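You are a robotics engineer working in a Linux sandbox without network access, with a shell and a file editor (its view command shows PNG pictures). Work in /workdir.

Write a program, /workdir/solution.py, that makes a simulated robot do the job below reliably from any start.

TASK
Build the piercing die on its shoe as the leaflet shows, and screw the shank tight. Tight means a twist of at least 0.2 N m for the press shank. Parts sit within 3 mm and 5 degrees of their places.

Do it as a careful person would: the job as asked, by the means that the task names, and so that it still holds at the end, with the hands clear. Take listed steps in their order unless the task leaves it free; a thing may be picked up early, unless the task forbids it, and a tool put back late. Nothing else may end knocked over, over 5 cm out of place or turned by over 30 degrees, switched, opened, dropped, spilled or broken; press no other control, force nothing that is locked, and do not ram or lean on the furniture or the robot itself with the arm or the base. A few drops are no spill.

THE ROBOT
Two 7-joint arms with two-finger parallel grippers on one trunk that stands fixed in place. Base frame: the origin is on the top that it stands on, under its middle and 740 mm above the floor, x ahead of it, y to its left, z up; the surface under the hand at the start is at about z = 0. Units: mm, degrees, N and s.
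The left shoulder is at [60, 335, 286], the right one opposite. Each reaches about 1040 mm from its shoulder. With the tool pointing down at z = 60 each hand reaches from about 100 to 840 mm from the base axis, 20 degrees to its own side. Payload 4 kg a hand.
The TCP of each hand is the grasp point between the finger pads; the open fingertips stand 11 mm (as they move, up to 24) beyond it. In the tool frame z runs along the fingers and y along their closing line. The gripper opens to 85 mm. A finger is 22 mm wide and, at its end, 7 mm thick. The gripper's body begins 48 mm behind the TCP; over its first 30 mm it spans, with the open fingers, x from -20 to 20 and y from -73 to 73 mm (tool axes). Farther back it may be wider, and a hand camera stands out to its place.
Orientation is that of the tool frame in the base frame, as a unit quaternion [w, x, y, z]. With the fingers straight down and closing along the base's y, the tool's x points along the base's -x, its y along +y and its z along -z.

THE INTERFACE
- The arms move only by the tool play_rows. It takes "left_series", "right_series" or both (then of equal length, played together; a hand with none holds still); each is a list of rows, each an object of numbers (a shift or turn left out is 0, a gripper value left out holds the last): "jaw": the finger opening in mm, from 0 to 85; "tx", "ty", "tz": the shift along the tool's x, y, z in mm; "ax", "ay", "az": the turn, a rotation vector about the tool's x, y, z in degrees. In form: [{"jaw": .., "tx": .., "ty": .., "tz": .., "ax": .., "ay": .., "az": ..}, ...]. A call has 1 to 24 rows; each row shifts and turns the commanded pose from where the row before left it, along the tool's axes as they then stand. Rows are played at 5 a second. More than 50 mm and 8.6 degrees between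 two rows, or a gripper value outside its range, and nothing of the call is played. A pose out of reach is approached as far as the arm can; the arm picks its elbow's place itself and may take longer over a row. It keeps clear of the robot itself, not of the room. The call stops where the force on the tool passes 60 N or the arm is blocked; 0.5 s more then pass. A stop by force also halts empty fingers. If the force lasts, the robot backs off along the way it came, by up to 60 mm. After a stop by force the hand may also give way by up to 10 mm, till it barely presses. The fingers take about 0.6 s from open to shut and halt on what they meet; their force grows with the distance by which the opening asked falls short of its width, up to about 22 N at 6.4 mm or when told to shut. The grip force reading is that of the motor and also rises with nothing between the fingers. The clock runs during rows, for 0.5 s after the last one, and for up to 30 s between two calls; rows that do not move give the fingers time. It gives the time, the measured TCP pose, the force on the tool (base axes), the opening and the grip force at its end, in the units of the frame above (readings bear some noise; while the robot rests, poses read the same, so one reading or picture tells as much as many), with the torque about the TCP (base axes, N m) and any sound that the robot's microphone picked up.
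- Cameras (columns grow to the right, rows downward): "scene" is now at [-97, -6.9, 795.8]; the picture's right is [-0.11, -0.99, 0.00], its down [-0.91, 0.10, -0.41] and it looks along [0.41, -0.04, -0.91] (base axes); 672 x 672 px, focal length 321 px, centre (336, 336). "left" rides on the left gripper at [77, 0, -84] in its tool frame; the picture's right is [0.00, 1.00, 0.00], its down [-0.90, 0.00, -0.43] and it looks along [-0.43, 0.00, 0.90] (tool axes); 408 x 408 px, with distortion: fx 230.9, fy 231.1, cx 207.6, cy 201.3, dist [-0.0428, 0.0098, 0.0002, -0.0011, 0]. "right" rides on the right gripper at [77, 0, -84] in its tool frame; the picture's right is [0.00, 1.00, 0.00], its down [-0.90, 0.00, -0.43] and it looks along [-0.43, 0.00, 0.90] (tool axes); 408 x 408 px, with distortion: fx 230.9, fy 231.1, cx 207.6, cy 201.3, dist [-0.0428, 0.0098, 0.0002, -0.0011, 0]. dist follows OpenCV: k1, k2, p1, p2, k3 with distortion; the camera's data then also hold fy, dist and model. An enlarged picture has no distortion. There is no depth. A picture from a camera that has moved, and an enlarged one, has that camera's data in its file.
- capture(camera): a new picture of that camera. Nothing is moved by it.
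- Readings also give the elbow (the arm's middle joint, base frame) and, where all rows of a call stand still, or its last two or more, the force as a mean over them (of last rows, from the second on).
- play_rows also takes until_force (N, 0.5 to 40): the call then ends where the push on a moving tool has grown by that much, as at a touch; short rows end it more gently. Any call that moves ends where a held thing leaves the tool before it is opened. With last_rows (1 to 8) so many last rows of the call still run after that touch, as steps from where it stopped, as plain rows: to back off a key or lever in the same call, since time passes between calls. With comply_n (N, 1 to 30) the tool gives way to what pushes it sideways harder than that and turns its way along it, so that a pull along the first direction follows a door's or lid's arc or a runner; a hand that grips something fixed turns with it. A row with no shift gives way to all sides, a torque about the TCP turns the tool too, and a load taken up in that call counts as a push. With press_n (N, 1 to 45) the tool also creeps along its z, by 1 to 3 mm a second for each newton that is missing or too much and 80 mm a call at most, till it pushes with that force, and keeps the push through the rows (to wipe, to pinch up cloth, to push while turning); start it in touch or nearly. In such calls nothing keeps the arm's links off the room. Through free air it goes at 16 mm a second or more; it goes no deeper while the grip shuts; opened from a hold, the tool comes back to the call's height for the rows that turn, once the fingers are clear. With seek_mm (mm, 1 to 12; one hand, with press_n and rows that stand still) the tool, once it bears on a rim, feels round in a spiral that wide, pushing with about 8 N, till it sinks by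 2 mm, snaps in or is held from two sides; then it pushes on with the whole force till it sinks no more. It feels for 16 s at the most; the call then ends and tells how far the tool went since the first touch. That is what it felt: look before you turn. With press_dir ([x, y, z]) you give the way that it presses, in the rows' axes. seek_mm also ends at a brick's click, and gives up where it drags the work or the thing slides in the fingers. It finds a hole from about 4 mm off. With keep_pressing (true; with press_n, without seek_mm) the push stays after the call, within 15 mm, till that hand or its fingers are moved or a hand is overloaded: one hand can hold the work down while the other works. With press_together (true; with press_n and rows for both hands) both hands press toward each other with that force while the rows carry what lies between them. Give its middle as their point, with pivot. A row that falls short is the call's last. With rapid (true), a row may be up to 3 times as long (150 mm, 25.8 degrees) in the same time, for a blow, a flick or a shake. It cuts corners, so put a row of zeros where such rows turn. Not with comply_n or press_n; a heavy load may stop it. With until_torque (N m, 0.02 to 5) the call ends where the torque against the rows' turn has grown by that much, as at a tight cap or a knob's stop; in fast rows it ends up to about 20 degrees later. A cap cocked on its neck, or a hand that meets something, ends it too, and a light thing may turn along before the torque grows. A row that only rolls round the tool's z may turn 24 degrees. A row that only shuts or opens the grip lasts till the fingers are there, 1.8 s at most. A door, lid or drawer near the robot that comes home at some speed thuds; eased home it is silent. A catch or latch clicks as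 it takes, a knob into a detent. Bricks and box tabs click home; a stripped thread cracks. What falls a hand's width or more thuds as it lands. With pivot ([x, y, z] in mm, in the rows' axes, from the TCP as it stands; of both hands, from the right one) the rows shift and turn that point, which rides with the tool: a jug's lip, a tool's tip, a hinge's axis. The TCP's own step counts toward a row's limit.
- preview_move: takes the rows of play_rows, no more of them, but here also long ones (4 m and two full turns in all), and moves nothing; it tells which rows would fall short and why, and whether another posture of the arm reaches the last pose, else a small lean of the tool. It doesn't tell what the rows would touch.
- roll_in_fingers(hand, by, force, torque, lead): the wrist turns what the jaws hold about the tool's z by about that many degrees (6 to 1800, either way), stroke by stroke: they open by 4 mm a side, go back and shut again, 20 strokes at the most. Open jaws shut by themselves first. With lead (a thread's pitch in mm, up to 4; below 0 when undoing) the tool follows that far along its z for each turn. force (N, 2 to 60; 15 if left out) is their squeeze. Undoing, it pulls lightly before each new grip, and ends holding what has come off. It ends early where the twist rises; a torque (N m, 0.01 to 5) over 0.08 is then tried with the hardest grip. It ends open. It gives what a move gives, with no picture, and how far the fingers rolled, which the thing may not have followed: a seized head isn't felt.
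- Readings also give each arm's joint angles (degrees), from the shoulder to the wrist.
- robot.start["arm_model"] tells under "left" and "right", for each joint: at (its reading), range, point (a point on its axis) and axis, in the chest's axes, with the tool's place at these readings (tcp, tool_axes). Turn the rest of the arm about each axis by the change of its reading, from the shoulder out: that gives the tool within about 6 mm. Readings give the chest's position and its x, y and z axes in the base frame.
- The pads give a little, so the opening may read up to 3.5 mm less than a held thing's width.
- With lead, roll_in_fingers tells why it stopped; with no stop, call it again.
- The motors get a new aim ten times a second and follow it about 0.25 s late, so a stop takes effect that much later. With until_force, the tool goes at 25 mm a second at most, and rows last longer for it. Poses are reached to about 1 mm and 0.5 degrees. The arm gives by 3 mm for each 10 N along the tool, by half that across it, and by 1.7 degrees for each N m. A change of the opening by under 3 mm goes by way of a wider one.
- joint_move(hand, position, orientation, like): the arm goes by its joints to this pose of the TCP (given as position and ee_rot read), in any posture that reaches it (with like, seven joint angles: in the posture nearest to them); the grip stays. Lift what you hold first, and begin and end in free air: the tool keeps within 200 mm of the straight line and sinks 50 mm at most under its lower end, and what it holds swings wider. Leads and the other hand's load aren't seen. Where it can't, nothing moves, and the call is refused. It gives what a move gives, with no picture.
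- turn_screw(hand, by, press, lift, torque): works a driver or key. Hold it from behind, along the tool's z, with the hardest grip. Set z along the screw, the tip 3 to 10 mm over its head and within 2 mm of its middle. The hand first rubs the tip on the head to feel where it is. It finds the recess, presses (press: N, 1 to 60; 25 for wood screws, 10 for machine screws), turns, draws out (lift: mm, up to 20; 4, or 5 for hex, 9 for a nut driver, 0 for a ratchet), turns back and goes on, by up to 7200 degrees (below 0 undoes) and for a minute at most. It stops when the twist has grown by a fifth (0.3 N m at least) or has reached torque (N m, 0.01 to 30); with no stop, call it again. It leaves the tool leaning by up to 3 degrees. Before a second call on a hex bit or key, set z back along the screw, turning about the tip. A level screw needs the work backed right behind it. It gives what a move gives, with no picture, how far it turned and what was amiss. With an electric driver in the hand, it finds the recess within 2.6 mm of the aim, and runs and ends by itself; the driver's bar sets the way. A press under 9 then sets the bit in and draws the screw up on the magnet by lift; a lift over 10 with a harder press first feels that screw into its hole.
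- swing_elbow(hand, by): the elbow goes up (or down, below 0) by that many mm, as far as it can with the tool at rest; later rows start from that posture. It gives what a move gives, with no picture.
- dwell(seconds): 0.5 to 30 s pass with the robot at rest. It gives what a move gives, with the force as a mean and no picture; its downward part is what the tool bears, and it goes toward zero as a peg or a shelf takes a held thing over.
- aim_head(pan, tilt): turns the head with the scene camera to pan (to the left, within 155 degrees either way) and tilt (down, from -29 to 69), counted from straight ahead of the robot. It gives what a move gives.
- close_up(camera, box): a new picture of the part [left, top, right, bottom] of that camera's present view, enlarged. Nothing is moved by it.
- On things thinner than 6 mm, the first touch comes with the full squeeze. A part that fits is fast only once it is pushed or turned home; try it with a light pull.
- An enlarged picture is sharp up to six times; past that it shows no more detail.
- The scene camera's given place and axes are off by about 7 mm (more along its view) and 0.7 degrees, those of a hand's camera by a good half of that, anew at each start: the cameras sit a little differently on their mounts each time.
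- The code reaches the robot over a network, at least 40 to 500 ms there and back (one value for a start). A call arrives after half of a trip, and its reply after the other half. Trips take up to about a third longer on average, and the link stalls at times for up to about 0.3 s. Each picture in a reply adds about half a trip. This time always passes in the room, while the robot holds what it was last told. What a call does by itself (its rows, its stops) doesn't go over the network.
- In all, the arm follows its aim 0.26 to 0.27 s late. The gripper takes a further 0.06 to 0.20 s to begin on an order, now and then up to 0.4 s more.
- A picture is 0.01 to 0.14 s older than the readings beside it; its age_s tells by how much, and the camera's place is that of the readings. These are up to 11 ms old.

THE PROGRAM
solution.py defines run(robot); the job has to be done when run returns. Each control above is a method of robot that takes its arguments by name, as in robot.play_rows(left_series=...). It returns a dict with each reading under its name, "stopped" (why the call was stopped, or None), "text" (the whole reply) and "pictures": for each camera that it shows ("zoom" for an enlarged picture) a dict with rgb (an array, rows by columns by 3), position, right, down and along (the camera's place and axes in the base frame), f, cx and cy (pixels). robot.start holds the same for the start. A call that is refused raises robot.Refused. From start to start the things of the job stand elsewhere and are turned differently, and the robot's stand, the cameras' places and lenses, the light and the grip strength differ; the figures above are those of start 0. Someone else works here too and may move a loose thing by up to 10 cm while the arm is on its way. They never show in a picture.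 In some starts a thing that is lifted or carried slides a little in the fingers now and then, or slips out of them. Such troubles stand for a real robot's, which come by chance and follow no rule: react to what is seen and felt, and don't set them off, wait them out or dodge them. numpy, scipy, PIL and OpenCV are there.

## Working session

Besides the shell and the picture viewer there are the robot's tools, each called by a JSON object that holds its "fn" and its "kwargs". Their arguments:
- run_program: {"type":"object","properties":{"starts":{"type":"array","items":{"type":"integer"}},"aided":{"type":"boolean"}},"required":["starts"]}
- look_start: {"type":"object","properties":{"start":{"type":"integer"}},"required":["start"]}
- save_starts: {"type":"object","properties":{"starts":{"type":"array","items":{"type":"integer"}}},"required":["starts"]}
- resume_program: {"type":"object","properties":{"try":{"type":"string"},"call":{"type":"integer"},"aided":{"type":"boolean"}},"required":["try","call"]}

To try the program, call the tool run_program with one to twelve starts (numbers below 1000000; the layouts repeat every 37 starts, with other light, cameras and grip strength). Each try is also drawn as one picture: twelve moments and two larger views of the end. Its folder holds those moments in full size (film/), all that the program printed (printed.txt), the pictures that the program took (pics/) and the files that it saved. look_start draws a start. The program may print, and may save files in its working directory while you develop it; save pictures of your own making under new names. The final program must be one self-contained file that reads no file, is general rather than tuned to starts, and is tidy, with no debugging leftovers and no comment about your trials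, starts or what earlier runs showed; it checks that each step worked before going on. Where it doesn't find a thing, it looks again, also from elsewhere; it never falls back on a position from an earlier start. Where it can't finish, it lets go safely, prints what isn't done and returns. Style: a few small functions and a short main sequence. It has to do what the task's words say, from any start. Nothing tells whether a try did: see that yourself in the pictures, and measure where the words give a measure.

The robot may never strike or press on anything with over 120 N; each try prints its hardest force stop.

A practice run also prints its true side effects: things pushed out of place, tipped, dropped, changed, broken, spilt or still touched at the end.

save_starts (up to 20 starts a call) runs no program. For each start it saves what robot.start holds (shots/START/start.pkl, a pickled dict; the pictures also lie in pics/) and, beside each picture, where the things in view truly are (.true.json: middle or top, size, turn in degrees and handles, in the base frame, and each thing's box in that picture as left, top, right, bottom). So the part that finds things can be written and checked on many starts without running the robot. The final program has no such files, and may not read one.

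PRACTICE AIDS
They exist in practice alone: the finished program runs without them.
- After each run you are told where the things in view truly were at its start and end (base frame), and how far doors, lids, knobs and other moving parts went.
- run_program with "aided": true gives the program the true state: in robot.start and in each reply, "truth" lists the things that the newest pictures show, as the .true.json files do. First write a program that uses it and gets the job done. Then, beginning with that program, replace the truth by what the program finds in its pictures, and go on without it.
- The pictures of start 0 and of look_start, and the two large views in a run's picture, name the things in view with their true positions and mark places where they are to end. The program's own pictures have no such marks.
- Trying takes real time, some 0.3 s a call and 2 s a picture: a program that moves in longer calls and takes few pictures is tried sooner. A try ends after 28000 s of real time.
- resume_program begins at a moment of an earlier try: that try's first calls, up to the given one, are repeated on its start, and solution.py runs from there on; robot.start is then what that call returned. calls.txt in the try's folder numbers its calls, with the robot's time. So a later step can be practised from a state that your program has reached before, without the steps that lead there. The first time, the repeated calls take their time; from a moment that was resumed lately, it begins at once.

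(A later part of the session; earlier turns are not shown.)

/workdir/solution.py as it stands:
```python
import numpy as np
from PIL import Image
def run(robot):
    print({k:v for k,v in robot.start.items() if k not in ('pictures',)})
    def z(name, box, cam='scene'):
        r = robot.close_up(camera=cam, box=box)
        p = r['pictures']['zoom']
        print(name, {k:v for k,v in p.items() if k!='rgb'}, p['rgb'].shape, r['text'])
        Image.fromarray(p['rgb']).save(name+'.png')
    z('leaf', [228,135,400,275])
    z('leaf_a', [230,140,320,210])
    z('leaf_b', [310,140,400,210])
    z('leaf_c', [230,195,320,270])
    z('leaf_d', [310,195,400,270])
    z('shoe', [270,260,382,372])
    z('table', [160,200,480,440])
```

View /workdir/runs/001_start0/leaf.png

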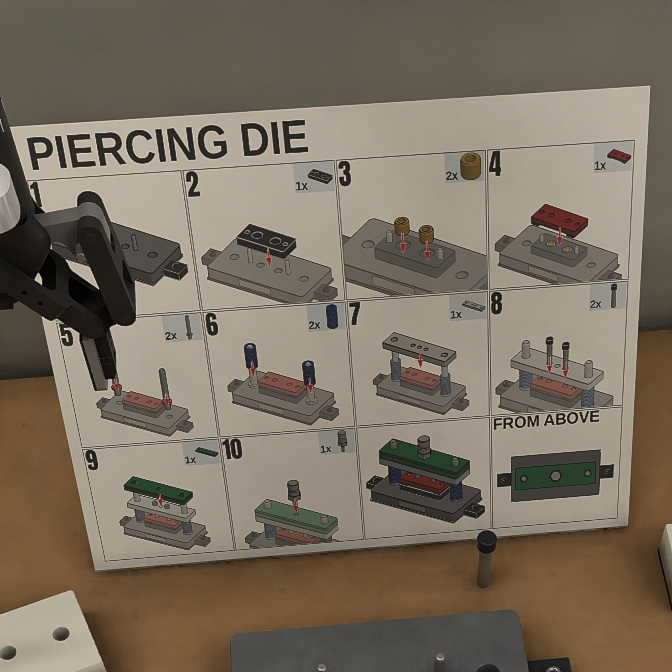

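View /workdir/runs/001_start0/leaf_a.png

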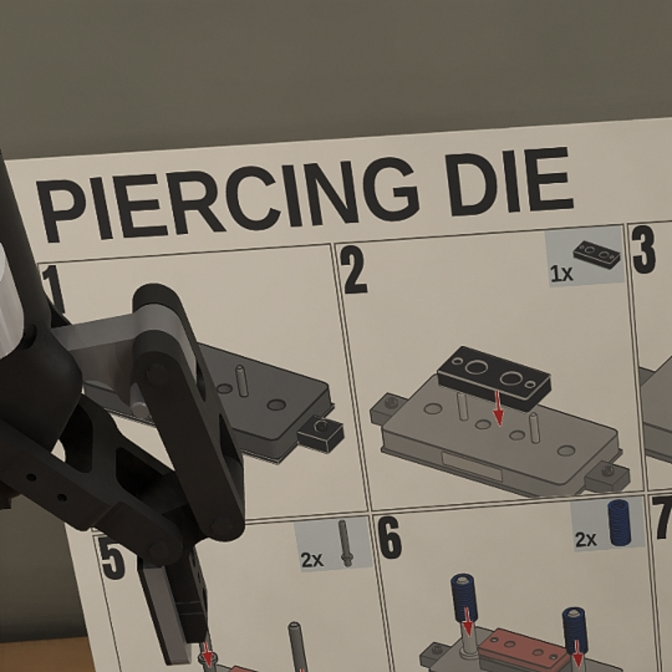

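View /workdir/runs/001_start0/leaf_b.png

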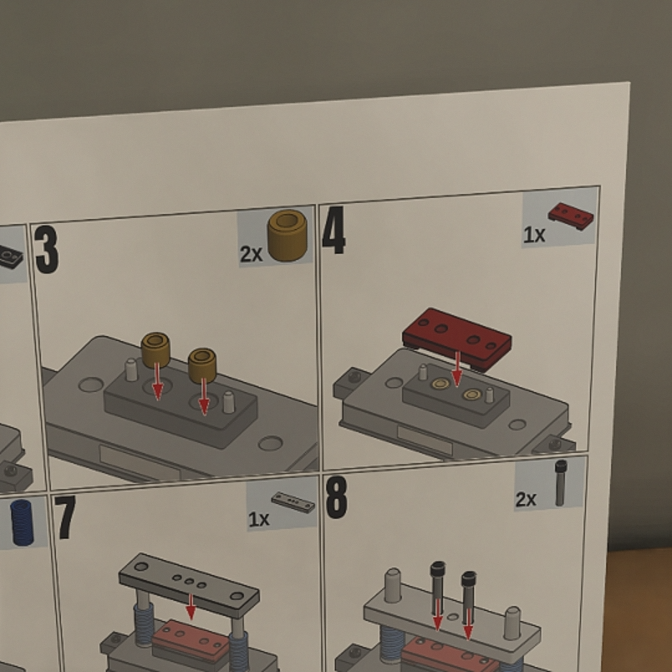

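View /workdir/runs/001_start0/leaf_c.png

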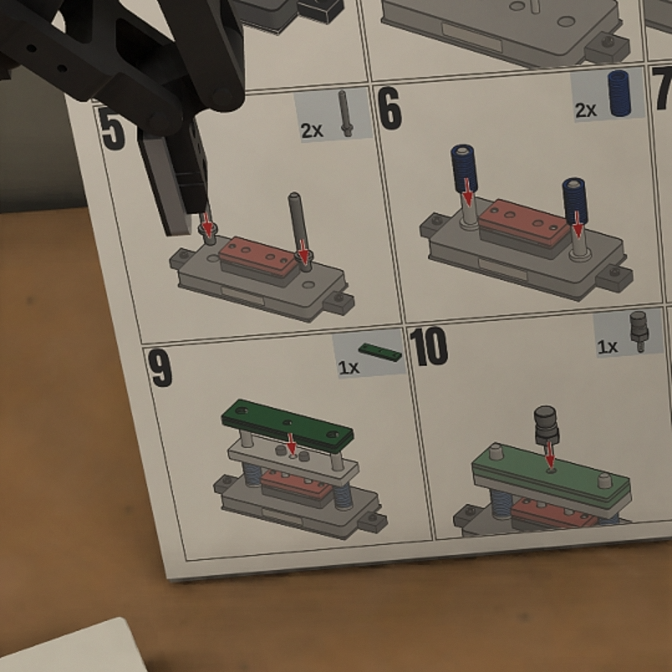

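View /workdir/runs/001_start0/leaf_d.png

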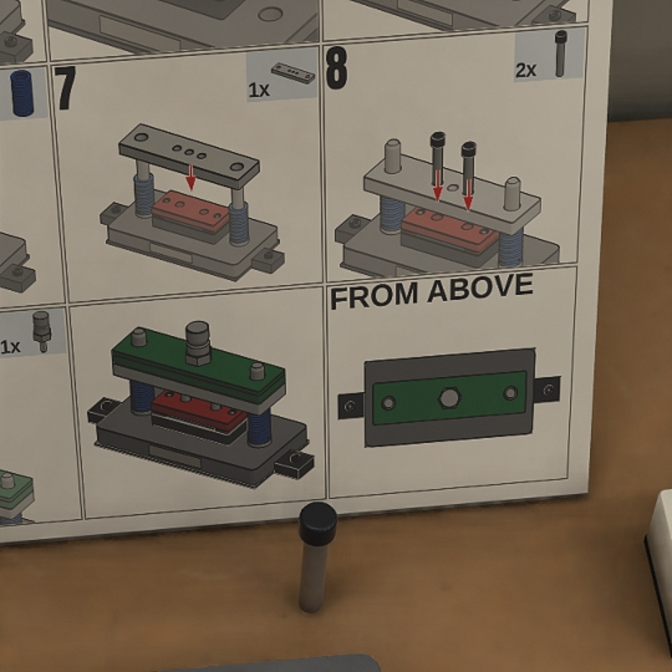

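View /workdir/runs/001_start0/shoe.png

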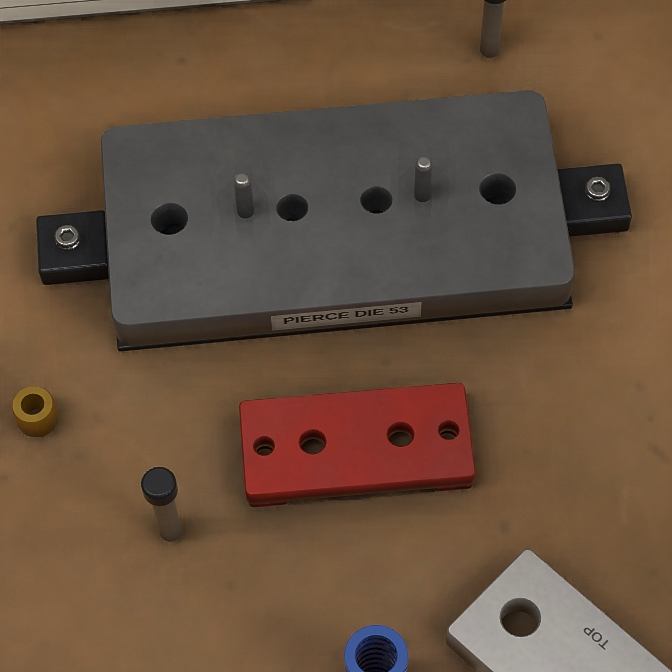

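View /workdir/runs/001_start0/table.png

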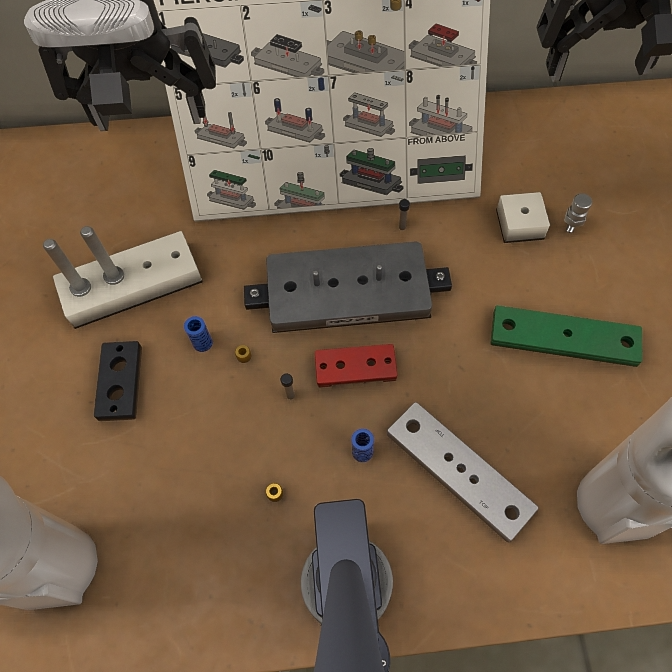

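View /workdir/runs/001_start0/film.png

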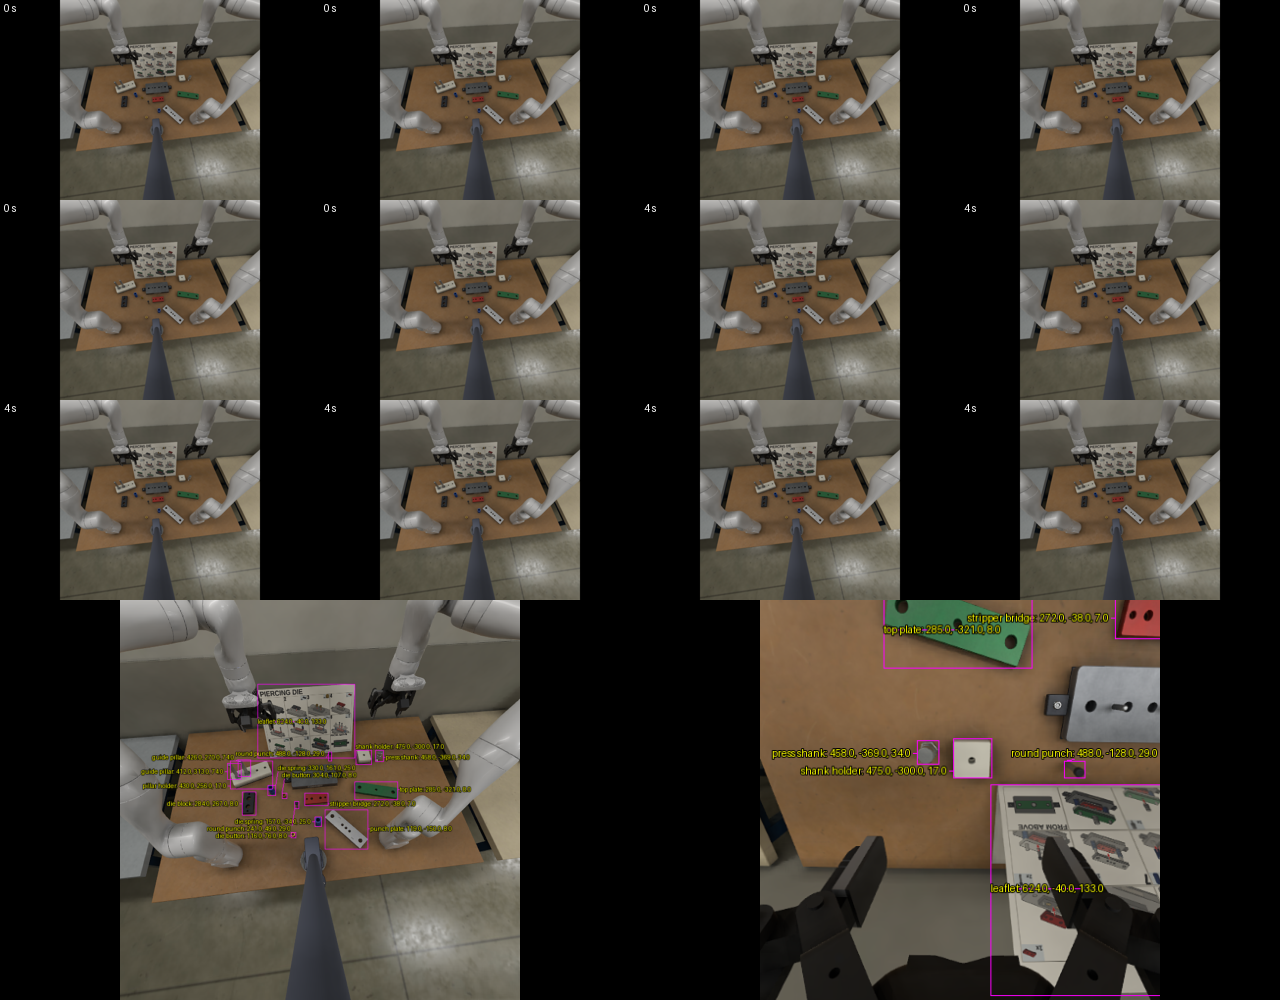

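```bash
cd /workdir; cat > /tmp/a.py <<'EOF'
import json,pickle
from PIL import Image
import numpy as np
for s in range(20):
    d=pickle.load(open(f'shots/{s}/start.pkl','rb'))
    t=json.load(open(f'shots/{s}/pics/000_scene.true.json'))['things']
    p=d['pictures']['scene']
    print(s,'L',d['left_position'],'R',d['right_position'],'head',d['head pan, tilt'],'f',p['f'],p['position'], d['chest position'])
    print('   ',' | '.join(f"{x['name'].split()[0][:3]}{x['name'].split()[-1][:4]} {x['centre'][0]:.0f},{x['centre'][1]:.0f},{x['centre'][2]:.0f} {x['yaw']:.0f}" +(f" T{x['tilt']}" if x['tilt'] else '') for x in t))
sz={}
for s in range(20):
    t=json.load(open(f'shots/{s}/pics/000_scene.true.json'))['things']
    for x in t: sz.setdefault(x['name'],set()).add(tuple(x['size']))
for k,v in sz.items(): print(k,sorted(v))
for g in range(2):
    W=Image.new('RGB',(4*500,3*375))
    for i in range(10):
        s=g*10+i
        im=Image.open(f'shots/{s}/pics/000_scene.png').crop((136,130,536,430)).resize((500,375),Image.LANCZOS)
        W.paste(im,((i%4)*500,(i//4)*375))
    W.save(f'/tmp/m{g}.png')
EOF
python3 /tmp/a.py
```

```text
0 L [434.7, 150.0, 298.8] R [446.0, -310.7, 308.1] head [-6.2, 65.6] f 321.2 [-97.   -6.9 795.8] [0.0, 0.1, 285.6]
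    guipill 412,313,74 -72 | diebutt 304,107,8 -121 | diespri 330,161,25 -26 | roupunc 488,-128,29 9 | guipill 426,270,74 -72 | diebutt 116,76,8 -37 | diespri 157,-34,25 -67 | roupunc 241,49,29 -157 | diebloc 284,267,8 177 | strbrid 272,-38,7 -91 | punplat 119,-150,8 -140 | topplat 285,-321,8 -106 | preshan 458,-369,34 -85 | shahold 475,-300,17 -90 | pilhold 430,256,17 -72 | lealeaf 624,-40,133 -90
1 L [463.2, 550.1, 318.6] R [374.5, -34.2, 302.2] head [1.3, 58.3] f 345.2 [-87.1   1.7 804.5] [0.0, -0.1, 285.8]
    guipill 413,414,74 -109 | diebutt 222,25,8 92 | diespri 258,-149,25 -28 | roupunc 308,64,29 -155 | guipill 399,371,74 -109 | diebutt 487,57,8 -163 | diespri 241,137,25 -32 | roupunc 360,168,29 -161 | diebloc 163,219,8 -93 | strbrid 646,355,7 -93 | punplat 203,-284,8 -62 | topplat 334,-251,8 -83 | preshan 230,-94,34 -3 | lealeaf 616,47,133 -91 | pilhold 394,357,17 -109 | shahold 475,-250,17 -90
2 L [452.6, 301.5, 358.5] R [452.0, -85.1, 280.6] head [-3.7, 59.6] f 331.9 [-88.9  -4.6 802.8] [0.0, -0.3, 285.7]
    guipill 480,406,74 -100 | diebutt 310,-106,8 67 | diespri 459,-97,25 -12 | roupunc 240,127,29 65 | guipill 473,361,74 -100 | diebutt 187,287,8 -147 | diespri 221,-79,25 -84 | roupunc 226,324,29 163 | diebloc 288,219,8 -39 | strbrid 243,1,7 13 | punplat 217,-340,8 -119 | topplat 345,-300,8 92 | preshan 452,29,34 -108 | lealeaf 610,22,133 -88 | shahold 475,-250,17 -90 | pilhold 470,347,17 -100
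3 L [462.9, 344.5, 264.6] R [448.5, -100.1, 313.6] head [-3.1, 62.1] f 297.9 [-92.   -3.7 799.8] [-0.0, 0.1, 285.8]
    guipill 487,342,74 -81 | diebutt 348,139,8 30 | diespri 465,82,25 46 | roupunc 476,5,29 102 | guipill 494,297,74 -81 | diebutt 268,-43,8 -58 | diespri 220,116,25 -62 | roupunc 414,207,29 -82 | diebloc 244,44,8 -176 | strbrid 221,203,7 -148 | punplat 320,-340,8 34 | topplat 217,-131,8 -1 | preshan 424,-163,34 -162 | pilhold 496,282,17 -81 | lealeaf 620,-40,133 -92 | shahold 475,-300,17 -90
4 L [337.4, 166.2, 363.1] R [414.0, -200.6, 344.5] head [0.4, 55.2] f 312.1 [-8.340e+01  6.000e-01  8.085e+02] [-0.1, -0.1, 285.9]
    guipill 223,150,74 -7 | diebutt 372,-1,8 -89 | diespri 425,172,25 151 | roupunc 406,46,29 -11 | guipill 267,144,74 -7 | diebutt 323,-8,8 -49 | diespri 790,-18,25 -74 | roupunc 193,-20,29 -74 | diebloc 256,259,8 35 | strbrid 438,-239,7 22 | punplat 813,-204,8 -123 | topplat 901,93,8 -3 | preshan 563,-38,34 -25 | pilhold 282,143,17 -7 | lealeaf 586,321,133 2
5 L [407.3, 213.2, 314.0] R [453.3, -76.1, 275.6] head [-9.3, 65.3] f 270.1 [-97.1 -10.3 796.1] [-0.0, 0.0, 285.8]
    guipill 425,236,74 -87 | diebutt 262,-46,8 50 | diespri 286,-166,25 -32 | roupunc 531,192,29 -40 | guipill 427,191,74 -87 | diebutt 478,-94,8 -66 | diespri 213,-57,25 102 | roupunc 250,212,29 29 | diebloc 167,146,8 168 | strbrid 394,368,7 -24 | punplat 204,-414,8 -101 | topplat 325,-484,8 -73 | preshan 271,-268,34 -180 | lealeaf 618,-58,133 -91 | pilhold 428,176,17 -87 | shahold 475,-350,17 -90
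6 L [409.0, 209.9, 301.4] R [422.7, -181.0, 343.7] head [-1.6, 56.4] f 292.5 [-84.9  -2.1 806.8] [0.1, 0.2, 285.8]
    guipill 295,175,74 -1 | diebutt 750,163,8 -164 | diespri 631,183,25 117 | roupunc 287,-29,29 -37 | guipill 340,173,74 -1 | diebutt 562,172,8 -64 | diespri 492,-4,25 -105 | roupunc 298,250,29 -155 | diebloc 617,-54,8 -179 | strbrid 190,-37,7 12 | punplat 864,-185,8 -18 | topplat 975,15,8 -111 | preshan 724,51,34 -64 | pilhold 355,173,17 -1 | lealeaf 590,324,133 0
7 L [430.8, 331.6, 365.3] R [447.1, -107.8, 265.1] head [18.6, 56.2] f 301.3 [-88.6  24.  807.1] [-0.1, 0.0, 285.8]
    guipill 196,121,74 4 | diebutt 615,-24,8 100 | diespri 528,-58,25 -110 | roupunc 374,165,29 59 | guipill 241,124,74 4 | diebutt 306,-108,8 -9 | diespri 674,181,25 176 | roupunc 354,-74,29 77 | diebloc 246,331,8 31 | strbrid 186,-19,7 -83 | punplat 845,-128,8 35 | topplat 986,112,8 -85 | preshan 769,47,34 171 | lealeaf 590,323,133 0 | pilhold 256,125,17 4
8 L [527.9, 313.0, 289.6] R [368.5, -76.3, 321.8] head [10.3, 58.4] f 258.9 [-88.4  12.9 804.3] [0.0, 0.0, 285.8]
    guipill 262,172,74 -8 | diebutt 418,38,8 -180 | diespri 627,-135,25 171 | roupunc 217,289,29 161 | guipill 307,166,74 -8 | diebutt 522,173,8 139 | diespri 686,-190,25 -102 | roupunc 211,84,29 -52 | diebloc 200,-104,8 -53 | strbrid 410,-97,7 -117 | punplat 758,-39,8 162 | topplat 907,74,8 1 | preshan 716,176,34 57 | lealeaf 590,323,133 0 | pilhold 322,164,17 -8 | shahold 850,175,17 0
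9 L [412.1, 203.9, 346.2] R [425.8, -173.9, 324.5] head [-11.4, 66.0] f 269.8 [-98.5 -12.5 795.3] [-0.0, 0.0, 285.6]
    guipill 508,290,74 -113 | diebutt 211,239,8 -131 | diespri 251,-15,25 -101 | roupunc 489,-2,29 -38 | guipill 490,248,74 -113 | diebutt 305,4,8 172 | diespri 452,-233,25 27 | roupunc 241,57,29 169 | diebloc 337,118,8 -159 | strbrid 290,317,7 70 | punplat 208,-387,8 -67 | topplat 177,-148,8 12 | preshan 432,-283,34 170 | lealeaf 624,-90,133 -90 | pilhold 484,234,17 -113 | shahold 475,-350,17 -90
10 L [481.2, 252.8, 269.9] R [425.3, -174.5, 308.9] head [9.2, 62.4] f 301.6 [-93.2  10.8 799.3] [0.2, 0.2, 286.0]
    guipill 196,152,74 -7 | diebutt 424,-135,8 -62 | diespri 445,142,25 -147 | roupunc 470,-77,29 -42 | guipill 241,147,74 -7 | diebutt 556,-87,8 133 | diespri 496,-125,25 146 | roupunc 618,-80,29 116 | diebloc 211,-78,8 -24 | strbrid 379,-55,7 -173 | punplat 766,-128,8 157 | topplat 985,37,8 9 | preshan 662,163,34 -144 | lealeaf 590,324,133 0 | pilhold 256,145,17 -7
11 L [389.4, 244.7, 310.5] R [447.4, -106.1, 322.2] head [0.5, 57.5] f 299.6 [-8.390e+01  7.000e-01  8.021e+02] [-0.1, -0.2, 285.8]
    guipill 243,154,74 1 | diebutt 306,-141,8 -107 | diespri 416,-175,25 -31 | roupunc 432,138,29 -143 | guipill 288,155,74 1 | diebutt 636,-65,8 -100 | diespri 816,55,25 167 | roupunc 469,-1,29 -177 | diebloc 345,-22,8 -131 | strbrid 134,83,7 -80 | punplat 778,-115,8 -40 | topplat 981,124,8 -73 | preshan 550,-34,34 138 | lealeaf 561,325,133 0 | pilhold 303,155,17 1
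12 L [359.7, 109.6, 359.7] R [426.6, -171.8, 280.2] head [7.0, 56.7] f 303.0 [-85.8   9.2 806.5] [0.0, -0.2, 285.9]
    guipill 908,-181,74 -175 | diebutt 661,93,8 -82 | diespri 602,16,25 -111 | roupunc 659,-30,29 9 | guipill 863,-185,74 -175 | diebutt 556,129,8 8 | diespri 555,228,25 -121 | roupunc 705,-92,29 -5 | diebloc 882,46,8 -58 | strbrid 615,-180,7 171 | punplat 194,144,8 158 | topplat 278,0,8 -19 | preshan 447,74,34 -131 | lealeaf 510,-324,133 180 | shahold 250,-175,17 180
13 L [467.7, 276.9, 282.0] R [452.3, -82.4, 261.8] head [1.8, 53.7] f 346.4 [-81.8   2.5 810.6] [0.0, 0.0, 285.8]
    guipill 188,183,74 -11 | diebutt 482,-43,8 142 | diespri 703,165,25 56 | roupunc 450,161,29 55 | guipill 232,174,74 -11 | diebutt 445,56,8 -9 | diespri 588,-15,25 -70 | roupunc 545,-5,29 89 | diebloc 595,-101,8 92 | strbrid 303,-15,7 -134 | punplat 841,-122,8 33 | topplat 970,114,8 -119 | preshan 775,29,34 -170 | lealeaf 609,327,133 0 | pilhold 247,171,17 -11
14 L [405.8, 216.3, 346.0] R [436.7, -143.8, 332.0] head [-3.5, 54.2] f 348.3 [-82.4  -4.7 809.9] [0.1, 0.1, 285.9]
    guipill 207,111,74 -20 | diebutt 658,1,8 52 | diespri 771,4,25 174 | roupunc 509,-53,29 62 | guipill 249,95,74 -20 | diebutt 821,-13,8 54 | diespri 642,189,25 -122 | roupunc 460,-58,29 23 | diebloc 561,-171,8 35 | strbrid 345,-64,7 -151 | punplat 859,-172,8 -59 | topplat 972,146,8 -108 | preshan 755,172,34 -17 | lealeaf 590,323,133 0 | pilhold 263,90,17 -20
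15 L [449.5, 96.2, 260.1] R [471.5, -270.6, 265.1] head [-12.6, 54.8] f 251.8 [-84.8 -16.8 808.9] [0.0, 0.1, 286.0]
    guipill 109,77,74 -38 | diebutt 367,-244,8 48 | diespri 323,-336,25 114 | roupunc 265,-40,29 -175 | guipill 144,50,74 -38 | diebutt 300,-185,8 -40 | diespri 238,-127,25 -146 | roupunc 199,-209,29 50 | diebloc 134,232,8 46 | strbrid 212,144,7 154 | punplat 406,-527,8 -47 | topplat 570,-355,8 -52 | preshan 479,-76,34 -176 | lealeaf 575,24,133 -45 | shahold 654,-265,17 -45 | pilhold 156,40,17 -38
16 L [442.0, 126.6, 299.2] R [552.9, -360.2, 259.0] head [-10.3, 61.5] f 251.3 [-92.3 -12.4 800.5] [-0.1, 0.1, 285.9]
    guipill 460,269,74 -89 | diebutt 231,-204,8 36 | diespri 477,-102,25 -133 | roupunc 103,-65,29 91 | guipill 461,224,74 -89 | diebutt 153,154,8 -67 | diespri 136,-154,25 126 | roupunc 247,314,29 124 | diebloc 208,-11,8 144 | strbrid 330,164,7 -101 | punplat 293,-425,8 -91 | topplat 401,-360,8 -89 | preshan 559,-366,34 -167 | shahold 475,-350,17 -90 | pilhold 461,209,17 -89 | lealeaf 624,-90,133 -90
17 L [482.8, 249.6, 266.2] R [424.5, -176.9, 338.0] head [1.2, 56.8] f 256.9 [-85.3   1.7 806.3] [-0.1, 0.1, 285.6]
    guipill 193,118,74 3 | diebutt 773,122,8 99 | diespri 474,171,25 -87 | roupunc 454,-116,29 145 | guipill 238,120,74 3 | diebutt 681,-26,8 -178 | diespri 817,-27,25 -44 | roupunc 376,73,29 24 | diebloc 565,-23,8 -156 | strbrid 237,-83,7 -88 | punplat 762,-173,8 -58 | topplat 907,86,8 0 | preshan 706,48,34 63 | lealeaf 575,322,133 -1 | pilhold 253,121,17 3
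18 L [412.9, 449.0, 267.9] R [375.8, 17.5, 332.9] head [4.7, 63.1] f 271.6 [-93.4   5.4 798.6] [0.0, 0.2, 286.1]
    guipill 287,315,74 -83 | diebutt 99,-192,8 59 | diespri 313,-215,25 139 | roupunc 401,71,29 -91 | guipill 293,270,74 -83 | diebutt 204,336,8 65 | diespri 190,96,25 -157 | roupunc 432,108,29 169 | diebloc 530,359,8 -75 | strbrid 335,464,7 1 | punplat 225,-283,8 -97 | topplat 439,-370,8 -155 | preshan 392,-203,34 8 | lealeaf 572,34,133 -88 | pilhold 294,255,17 -83 | shahold 425,-250,17 -90
19 L [366.2, 85.7, 327.9] R [403.5, -220.6, 294.3] head [-10.0, 68.8] f 310.1 [-102.   -10.3  792.3] [0.1, -0.0, 285.8]
    guipill 432,252,74 -88 | diebutt 254,-243,8 107 | diespri 181,-173,25 14 | roupunc 276,28,29 75 | guipill 433,207,74 -88 | diebutt 586,192,8 50 | diespri 295,-176,25 -97 | roupunc 599,243,29 -66 | diebloc 128,42,8 -172 | strbrid 340,139,7 -110 | punplat 213,-391,8 85 | topplat 323,-396,8 -94 | preshan 415,-411,34 -115 | lealeaf 597,-90,133 -88 | shahold 475,-350,17 -90 | pilhold 434,192,17 -88
guide pillar [(27.0, 27.0, 122.0)]
die button [(20.0, 20.0, 16.0)]
die spring [(25.0, 25.0, 50.0)]
round punch [(15.0, 15.0, 57.0)]
die block [(104.0, 48.0, 16.0)]
stripper bridge [(104.0, 48.0, 14.0)]
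punch plate [(196.0, 54.0, 16.0)]
top plate [(196.0, 54.0, 16.0)]
press shank [(31.0, 27.0, 68.0)]
shank holder [(60.0, 60.0, 33.0)]
pillar holder [(180.0, 70.0, 33.0)]
leaflet [(420.0, 193.0, 265.0)]
```

View /tmp/m0.png

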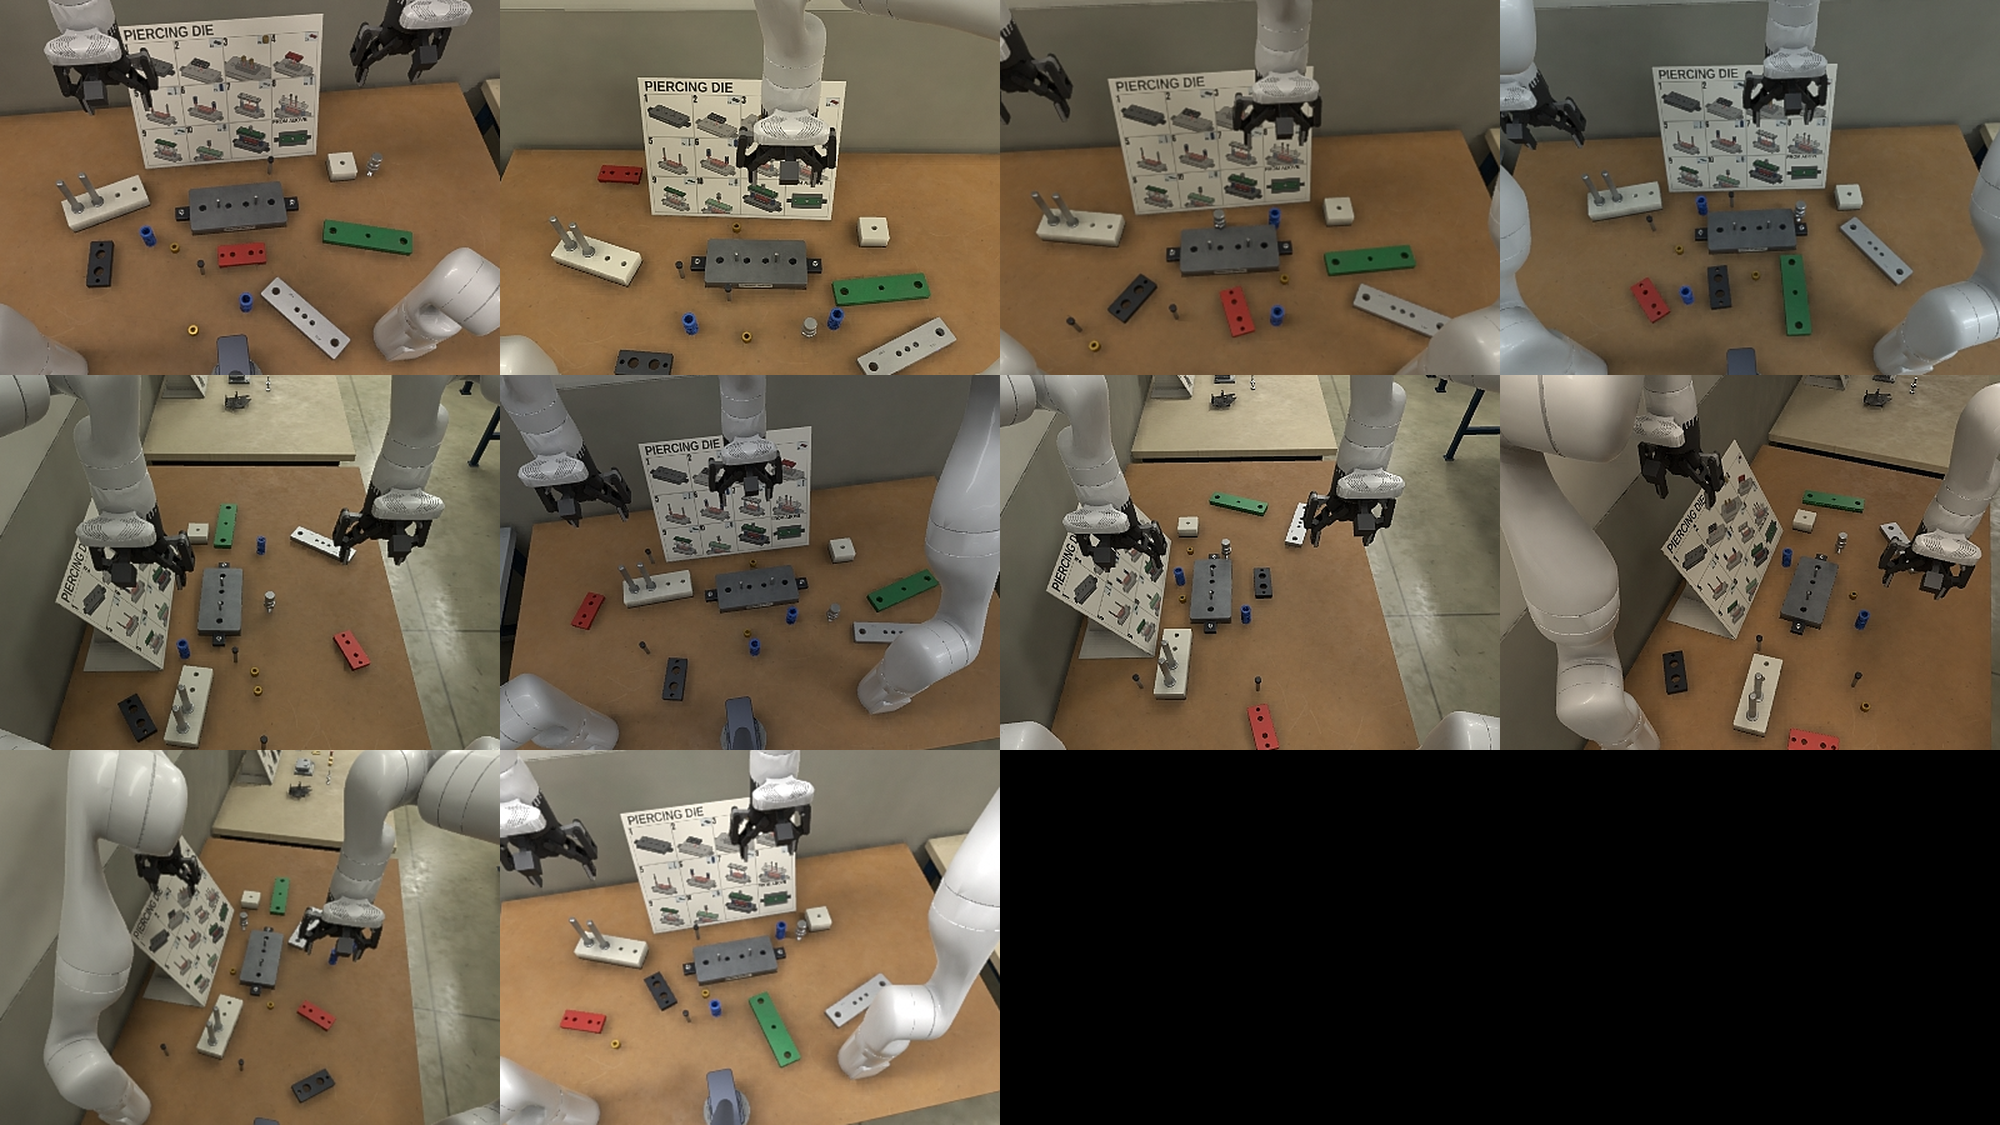

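```bash
mkdir -p /workdir/dev; cd /workdir; cat > dev/base0.py <<'EOF'
import numpy as np, pickle, time
from scipy.spatial.transform import Rotation as Rot
LOG=[]
def quat(R):
    x,y,z,w=Rot.from_matrix(R).as_quat(); return [float(w),float(x),float(y),float(z)]
def mat(q): return Rot.from_quat([q[1],q[2],q[3],q[0]]).as_matrix()
DOWN=np.diag([-1.,1,-1])
def down(yaw,tilt=0): return Rot.from_euler('z',yaw,degrees=True).as_matrix()@DOWN@Rot.from_euler('y',tilt,degrees=True).as_matrix()
class B:
    def __init__(s,robot): s.r=robot; s.last=robot.start
    def call(s,name,quiet=False,**k):
        t=time.time()
        r=getattr(s.r,name)(**k)
        if 'left_position' in r: s.last=r
        LOG.append((name,k,r))
        if not quiet: print('--',name,{a:b for a,b in k.items() if 'series' not in a},'real %.1f'%(time.time()-t),'clock',r.get('clock'),'stopped',r.get('stopped'),'pics',list(r.get('pictures',{})))
        return r
    def pose(s,h): return mat(s.last[h+'_ee_rot']),np.array(s.last[h+'_position'])
    def rows(s,h,R,p,step=40,ang=8,jaw=None):
        R0,p0=s.pose(h); p=np.array(p,float)
        rv=Rot.from_matrix(R0.T@R).as_rotvec()
        n=int(max(1,np.ceil(np.linalg.norm(p-p0)/step),np.ceil(np.degrees(np.linalg.norm(rv))/ang)))
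        out=[]
        for i in range(n):
            Ri=R0@Rot.from_rotvec(rv*i/n).as_matrix()
            t=Ri.T@(p-p0)/n; a=np.degrees(rv)/n
            row=dict(zip(('tx','ty','tz','ax','ay','az'),map(float,[*t,*a])))
            if jaw is not None: row['jaw']=jaw
            out.append(row)
        return out
    def go(s,h,R,p,step=40,ang=8,jaw=None,**k):
        rows=s.rows(h,R,p,step,ang,jaw)
        for i in range(0,len(rows),24):
            r=s.call('play_rows',**{h+'_series':rows[i:i+24]},**k)
        R1,p1=s.pose(h)
        print('   err',np.round(p1-p,2),np.round(Rot.from_matrix(R1@R.T).as_rotvec(degrees=True),2),'F',r[h+'_contact_force'],'T',r[h+'_ft_torque'],'q',r[h+'_joint angles'],'open',r[h+'_opening'])
        return r
    def jaw(s,h,w,n=3):
        r=s.call('play_rows',**{h+'_series':[{'jaw':w}]*n}); print('   open',r[h+'_opening'],'grip',r[h+'_grasp_force'],'F',r[h+'_contact_force']); return r
def save(): pickle.dump(LOG,open('log.pkl','wb'))
EOF
cat > dev/e1.py <<'EOF'
def run(robot):
    b=B(robot)
    try:
        r=b.call('preview_move',left_series=[{'tx':-500}]); print(r)
        r=b.call('preview_move',left_series=[{'tx':50},{'tz':100}]); print(r)
        r=b.call('preview_move',left_series=[{'tx':400},{'ty':-150},{'tz':250}]); print(r)
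        S=np.array([375,-45,0.])
        for yaw,z in ((0,200),(0,130),(45,160),(90,160),(-45,160),(-90,160),(-135,160)):
            R=down(yaw)
            r=b.go('left',R,S+[0,0,z]+R[:,0]*(-10))
            r=b.call('capture',camera='left')
        print(r['text']); print({k:v for k,v in r.items() if k not in('pictures','truth')})
        r=b.call('close_up',camera='left',box=[102,102,306,306]); print(r['text'], r['pictures']['zoom']['rgb'].shape)
        R=down(0)
        r=b.go('left',R,S+[0,0,200])
        print(r['text'])
        for w in (60,40,20,0): b.jaw('left',w); b.call('capture',camera='left')
        r=b.call('joint_move',hand='left',position=[300,300,250],orientation=quat(down(30))); print(r['text'])
        r=b.call('dwell',seconds=0.5); print(r['text'])
    finally: save()
EOF
cat dev/base0.py dev/e1.py > solution.py
```

```text
(no output)
```

{"fn": "run_program", "kwargs": {"starts": [0]}}

```text
start 0: the program ran to its end; ended at 32 s after 29 calls; force stops 0; side effects: none; picture: runs/003_start0/film.png
truly, at the start (base frame, mm): guide pillar middle [412.0, 313.0, 74.0], turned -72.0 degrees; die button middle [304.0, 107.0, 8.0], turned -121.0 degrees; die spring middle [330.0, 161.0, 25.0], turned -26.0 degrees; round punch middle [488.0, -128.0, 29.0], turned 9.0 degrees; guide pillar middle [426.0, 270.0, 74.0], turned -72.0 degrees; die button middle [116.0, 76.0, 8.0], turned -37.0 degrees; die spring middle [157.0, -34.0, 25.0], turned -67.0 degrees; round punch middle [241.0, 49.0, 29.0], turned -157.0 degrees; die block middle [284.0, 267.0, 8.0], turned 177.0 degrees; stripper bridge middle [272.0, -38.0, 7.0], turned -91.0 degrees; punch plate middle [119.0, -150.0, 8.0], turned -140.0 degrees; top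 plate middle [285.0, -321.0, 8.0], turned -106.0 degrees; press shank middle [458.0, -369.0, 34.0], turned -85.0 degrees; shank holder middle [475.0, -300.0, 17.0], turned -90.0 degrees; pillar holder middle [430.0, 256.0, 17.0], turned -72.0 degrees; leaflet middle [624.0, -40.0, 133.0], turned -90.0 degrees
truly, at the end (base frame, mm): guide pillar middle [412.0, 313.0, 74.0], turned -72.0 degrees; die button middle [304.0, 107.0, 8.0], turned -121.0 degrees; die spring middle [330.0, 161.0, 25.0], turned -26.0 degrees; round punch middle [488.0, -128.0, 29.0], turned 9.0 degrees; guide pillar middle [426.0, 270.0, 74.0], turned -72.0 degrees; die button middle [116.0, 76.0, 8.0], turned -37.0 degrees; die spring middle [157.0, -34.0, 25.0], turned -67.0 degrees; round punch middle [241.0, 49.0, 29.0], turned -157.0 degrees; die block middle [284.0, 267.0, 8.0], turned 177.0 degrees; stripper bridge middle [272.0, -38.0, 7.0], turned -91.0 degrees; punch plate middle [119.0, -150.0, 8.0], turned -140.0 degrees; top plate middle [285.0, -321.0, 8.0], turned -106.0 degrees; press shank middle [458.0, -369.0, 34.0], turned -85.0 degrees; pillar holder middle [430.0, 256.0, 17.0], turned -72.0 degrees; shank holder middle [475.0, -300.0, 17.0], turned -90.0 degrees; leaflet middle [624.0, -40.0, 133.0], turned -90.0 degrees
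.0, 1.0]]
head pan, tilt: [-6.2, 65.6]
-- play_rows {} real 1.4 clock 21.0 stopped None pics []
   open 60.5 grip 0.0 F [-0.2, 0.2, 0.0]
-- capture {'camera': 'left'} real 1.0 clock None stopped None pics ['left']
-- play_rows {} real 1.1 clock 22.8 stopped None pics []
   open 40.5 grip 0.0 F [-0.1, -1.6, -0.6]
-- capture {'camera': 'left'} real 1.1 clock None stopped None pics ['left']
-- play_rows {} real 0.9 clock 24.4 stopped None pics []
   open 20.5 grip 0.1 F [1.0, -0.2, 0.2]
-- capture {'camera': 'left'} real 1.2 clock None stopped None pics ['left']
-- play_rows {} real 1.0 clock 26.3 stopped None pics []
   open 0.1 grip 16.3 F [-0.5, 0.6, 0.2]
-- capture {'camera': 'left'} real 0.9 clock None stopped None pics ['left']
-- joint_move {'hand': 'left', 'position': [300, 300, 250], 'orientation': [0.0, -0.2588190451025207, 0.9659258262890682, 0.0]} real 2.5 clock 30.5 stopped None pics []
clock: 30.5
left_position: [299.4, 300.1, 249.6]
left_ee_rot: [0.0, -0.261, 0.965, -0.001]
left_contact_force: [0.0, 0.1, -0.9]
left_ft_torque: [0.0, -0.01, -0.02]
left_opening: 0.1
left_grasp_force: 16.7
left_joint angles: [-22.3, -5.0, -26.4, 122.0, -2.5, 62.4, 147.0]
left_elbow: [17.7, 318.6, 700.8]
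right_position: [446.0, -310.6, 308.1]
right_ee_rot: [0.0, 0.0, 1.0, 0.0]
right_contact_force: [-0.6, 0.6, 0.5]
right_ft_torque: [0.03, 0.03, 0.0]
right_opening: 85.5
right_grasp_force: 0.1
right_joint angles: [-48.7, 37.5, -89.7, 92.0, 37.5, 88.1, 137.8]
right_elbow: [219.4, -525.3, 624.8]
chest position: [0.0, 0.1, 285.6]
chest axes: [[1.0, 0.0, 0.0], [0.0, 1.0, 0.0], [0.0, 0.0, 1.0]]
head pan, tilt: [-6.2, 65.6]
-- dwell {'seconds': 0.5} real 1.3 clock 31.7 stopped None pics []
clock: 31.7
left_position: [299.5, 299.9, 249.4]
left_ee_rot: [0.0, -0.261, 0.965, 0.0]
left_contact_force: [0.3, -0.7, -0.2]
left_mean force: [-0.29, -0.05, -0.07]
left_ft_torque: [0.03, -0.01, 0.0]
left_opening: 0.1
left_grasp_force: 15.9
left_joint angles: [-22.3, -4.9, -26.4, 122.0, -2.5, 62.4, 146.9]
left_elbow: [22.1, 321.9, 704.3]
right_position: [446.0, -310.7, 308.1]
right_ee_rot: [0.0, 0.0, 1.0, 0.0]
right_contact_force: [-0.4, 0.8, 0.0]
right_mean force: [-0.18, -0.03, -0.1]
right_ft_torque: [0.01, 0.01, -0.02]
right_opening: 85.5
right_grasp_force: 0.0
right_joint angles: [-48.7, 37.5, -89.7, 92.0, 37.5, 88.1, 137.7]
right_elbow: [219.4, -525.3, 624.8]
chest position: [0.0, 0.1, 285.6]
chest axes: [[1.0, 0.0, 0.0], [0.0, 1.0, 0.0], [0.0, 0.0, 1.0]]
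head pan, tilt: [-6.2, 65.6]
```

```bash
cd /workdir; cut -c1-700 runs/002_start0/printed.txt | head -120; ls runs/002_start0/pics; cat runs/002_start0/calls.txt | cut -c1-200 | head -8
```

```text
cut: runs/002_start0/printed.txt: No such file or directory
ls: cannot access 'runs/002_start0/pics': No such file or directory
cat: runs/002_start0/calls.txt: No such file or directory
```

```bash
cd /workdir; ls runs; cut -c1-900 runs/003_start0/printed.txt | head -42; ls runs/003_start0/pics | head -50 | tr '\n' ' '; cat runs/003_start0/calls.txt | cut -c1-200 | head -8
cat > dev/mont.py <<'EOF'
import sys
from PIL import Image, ImageDraw
def mont(ims,out,cols=4,size=None,labels=None):
    ims=[Image.open(i).convert('RGB') if isinstance(i,str) else Image.fromarray(i) for i in ims]
    if size: ims=[i.resize((size,int(size*i.height/i.width)),Image.LANCZOS) for i in ims]
    w=max(i.width for i in ims); h=max(i.height for i in ims)
    W=Image.new('RGB',(w*min(cols,len(ims)),h*((len(ims)+cols-1)//cols)))
    for k,i in enumerate(ims):
        if labels: ImageDraw.Draw(i).text((3,3),str(labels[k]),fill=(255,255,0))
        W.paste(i,((k%cols)*w,(k//cols)*h))
    W.save(out)
if __name__=='__main__':
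    mont(sys.argv[4:],sys.argv[1],int(sys.argv[2]),int(sys.argv[3]) or None,[a.split('/')[-1] for a in sys.argv[4:]])
EOF
python3 dev/mont.py /tmp/m.png 4 0 $(ls runs/003_start0/pics/*.png | grep -v 000_)
```

```text
001_start0
003_start0
-- preview_move {} real 0.6 clock None stopped None pics []
{'stopped': None, 'text': 'left hand would fall short: row 1 (row 1: joint 4 at its end (1 is at the shoulder); short by 239.0 mm and 0.0 degrees; no clear posture reaches the last pose from here)', 'left hand would fall short': 'row 1 (row 1: joint 4 at its end (1 is at the shoulder); short by 239.0 mm and 0.0 degrees; no clear posture reaches the last pose from here)', 'pictures': {}}
-- preview_move {} real 0.2 clock None stopped None pics []
{'stopped': None, 'text': 'every row is in reach', 'every row is in reach': '', 'pictures': {}}
-- preview_move {} real 0.7 clock None stopped None pics []
{'stopped': None, 'text': "left hand would fall short: row 2, 3 (row 2: the arm would meet the robot's body; short by 26.0 mm and 0.0 degrees; no clear posture reaches the last pose from here)", 'left hand would fall short': "row 2, 3 (row 2: the arm would meet the robot's body; short by 26.0 mm and 0.0 degrees; no clear posture reaches the last pose from here)", 'pictures': {}}
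-- play_rows {} real 1.1 clock 2.4 stopped None pics []
   err [ 0.2 -0.9 -1.4] [0.11 0.   0.11] F [0.4, 0.9, 0.1] T [0.0, -0.01, 0.0] q [28.5, 35.3, -34.2, 84.6, 20.8, 66.6, 113.7] open 85.1
-- capture {'camera': 'left'} real 1.2 clock None stopped None pics ['left']
-- play_rows {} real 0.7 clock 3.5 stopped None pics []
   err [-0.1  0.4 -0.4] [0.11 0.   0.  ] F [0.1, 0.0, -0.1] T [0.0, -0.01, -0.04] q [29.5, 40.0, -32.2, 90.5, 24.3, 56.6, 110.9] open 85.1
-- capture {'camera': 'left'} real 1.1 clock None stopped None pics ['left']
-- play_rows {} real 1.0 clock 5.6 stopped None pics []
   err [-0.17  0.13  1.4 ] [-0.42 -0.18  0.13] F [-0.6, -0.4, 0.6] T [-0.04, -0.04, 0.0] q [34.6, 34.2, -22.1, 90.4, 14.4, 57.8, 74.1] open 85.1
-- capture {'camera': 'left'} real 1.6 clock None stopped None pics ['left']
-- play_rows {} real 1.1 clock 7.6 stopped None pics []
   err [-0.1 -0.1  1.1] [ 0.    0.16 -0.49] F [0.9, -0.1, 0.0] T [0.01, 0.0, -0.03] q [42.8, 32.1, -9.6, 91.6, 6.0, 56.8, 36.2] open 85.1
-- capture {'camera': 'left'} real 1.2 clock None stopped None pics ['left']
-- play_rows {} real 2.1 clock 11.8 stopped None pics []
   err [ 0.03  0.57 -1.7 ] [0.04 0.11 0.23] F [0.4, -0.2, -0.6] T [0.02, -0.02, -0.02] q [24.2, 41.5, -44.0, 87.3, 30.7, 63.9, 150.1] open 85.1
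-- capture {'camera': 'left'} real 1.4 clock None stopped None pics ['left']
-- play_rows {} real 1.1 clock 13.9 stopped None pics []
   err [ 0.5 -0.2  0.5] [ 0.16  0.   -0.  ] F [-0.1, -0.4, 0.4] T [-0.02, -0.04, 0.02] q [14.2, 57.8, -77.0, 87.0, 56.6, 80.8, 175.4] open 85.1
-- capture {'camera': 'left'} real 1.2 clock None stopped None pics ['left']
-- play_rows {} real 1.0 clock 15.6 stopped None pics []
   err [ 2.97 -1.83 -0.1 ] [ 0.24 -0.28 30.87] F [-0.3, -0.1, -0.5] T [0.03, 0.0, 0.01] q [19.2, 86.1, -117.2, 88.0, 86.7, 117.5, 175.2] open 85.1
-- capture {'camera': 'left'} real 1.1 clock None stopped None pics ['left']
taken
{'stopped': None, 'text': 'taken', 'taken': ''}
-- close_up {'camera': 'left', 'box': [102, 102, 306, 306]} real 0.8 clock None stopped None pics ['zoom']
1.97 times; it has an f, cx and cy of its own (408, 408, 3)
-- play_rows {} real 1.9 clock 19.4 stopped None pics []
   err [0.7 0.3 1.2] [-0.23 -0.23  0.11] F [0.1, -0.6, 0.1] T [0.04, 0.0, 0.0] q [11.8, 62.3, -91.4, 85.6, 62.7, 93.1, 81.4] open 85.1
clock: 19.4
left_position: [375.7, -44.7, 201.2]
left_ee_rot: [0.002, -0.001, 1.0, -0.002]
left_contact_force: [0.1, -0.6, 0.1]
left_ft_torque: [0.04, 0.0, 0.0]
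left_opening: 85.1
left_grasp_force: 0.1
left_joint angles: [11.8, 62.3, -91.4, 85.6, 62.7, 93.1, 81.4]
left_elbow: [425.9, 264.7, 487.4]
000_left.json 000_left.png 000_right.json 000_right.png 000_scene.json 000_scene.png 005_left.json 005_left.png 007_left.json 007_left.png 010_left.json 010_left.png 012_left.json 012_left.png 015_left.json 015_left.png 017_left.json 017_left.png 019_left.json 019_left.png 020_zoom.json 020_zoom.png 024_left.json 024_left.png 026_left.json 026_left.png 028_left.json 028_left.png 031_left.json 031_left.png 1 0.1 s preview_move
2 0.3 s preview_move
3 0.4 s preview_move
4 2.4 s play_rows
5 2.5 s capture
6 3.5 s play_rows
7 3.7 s capture
8 5.6 s play_rows
```

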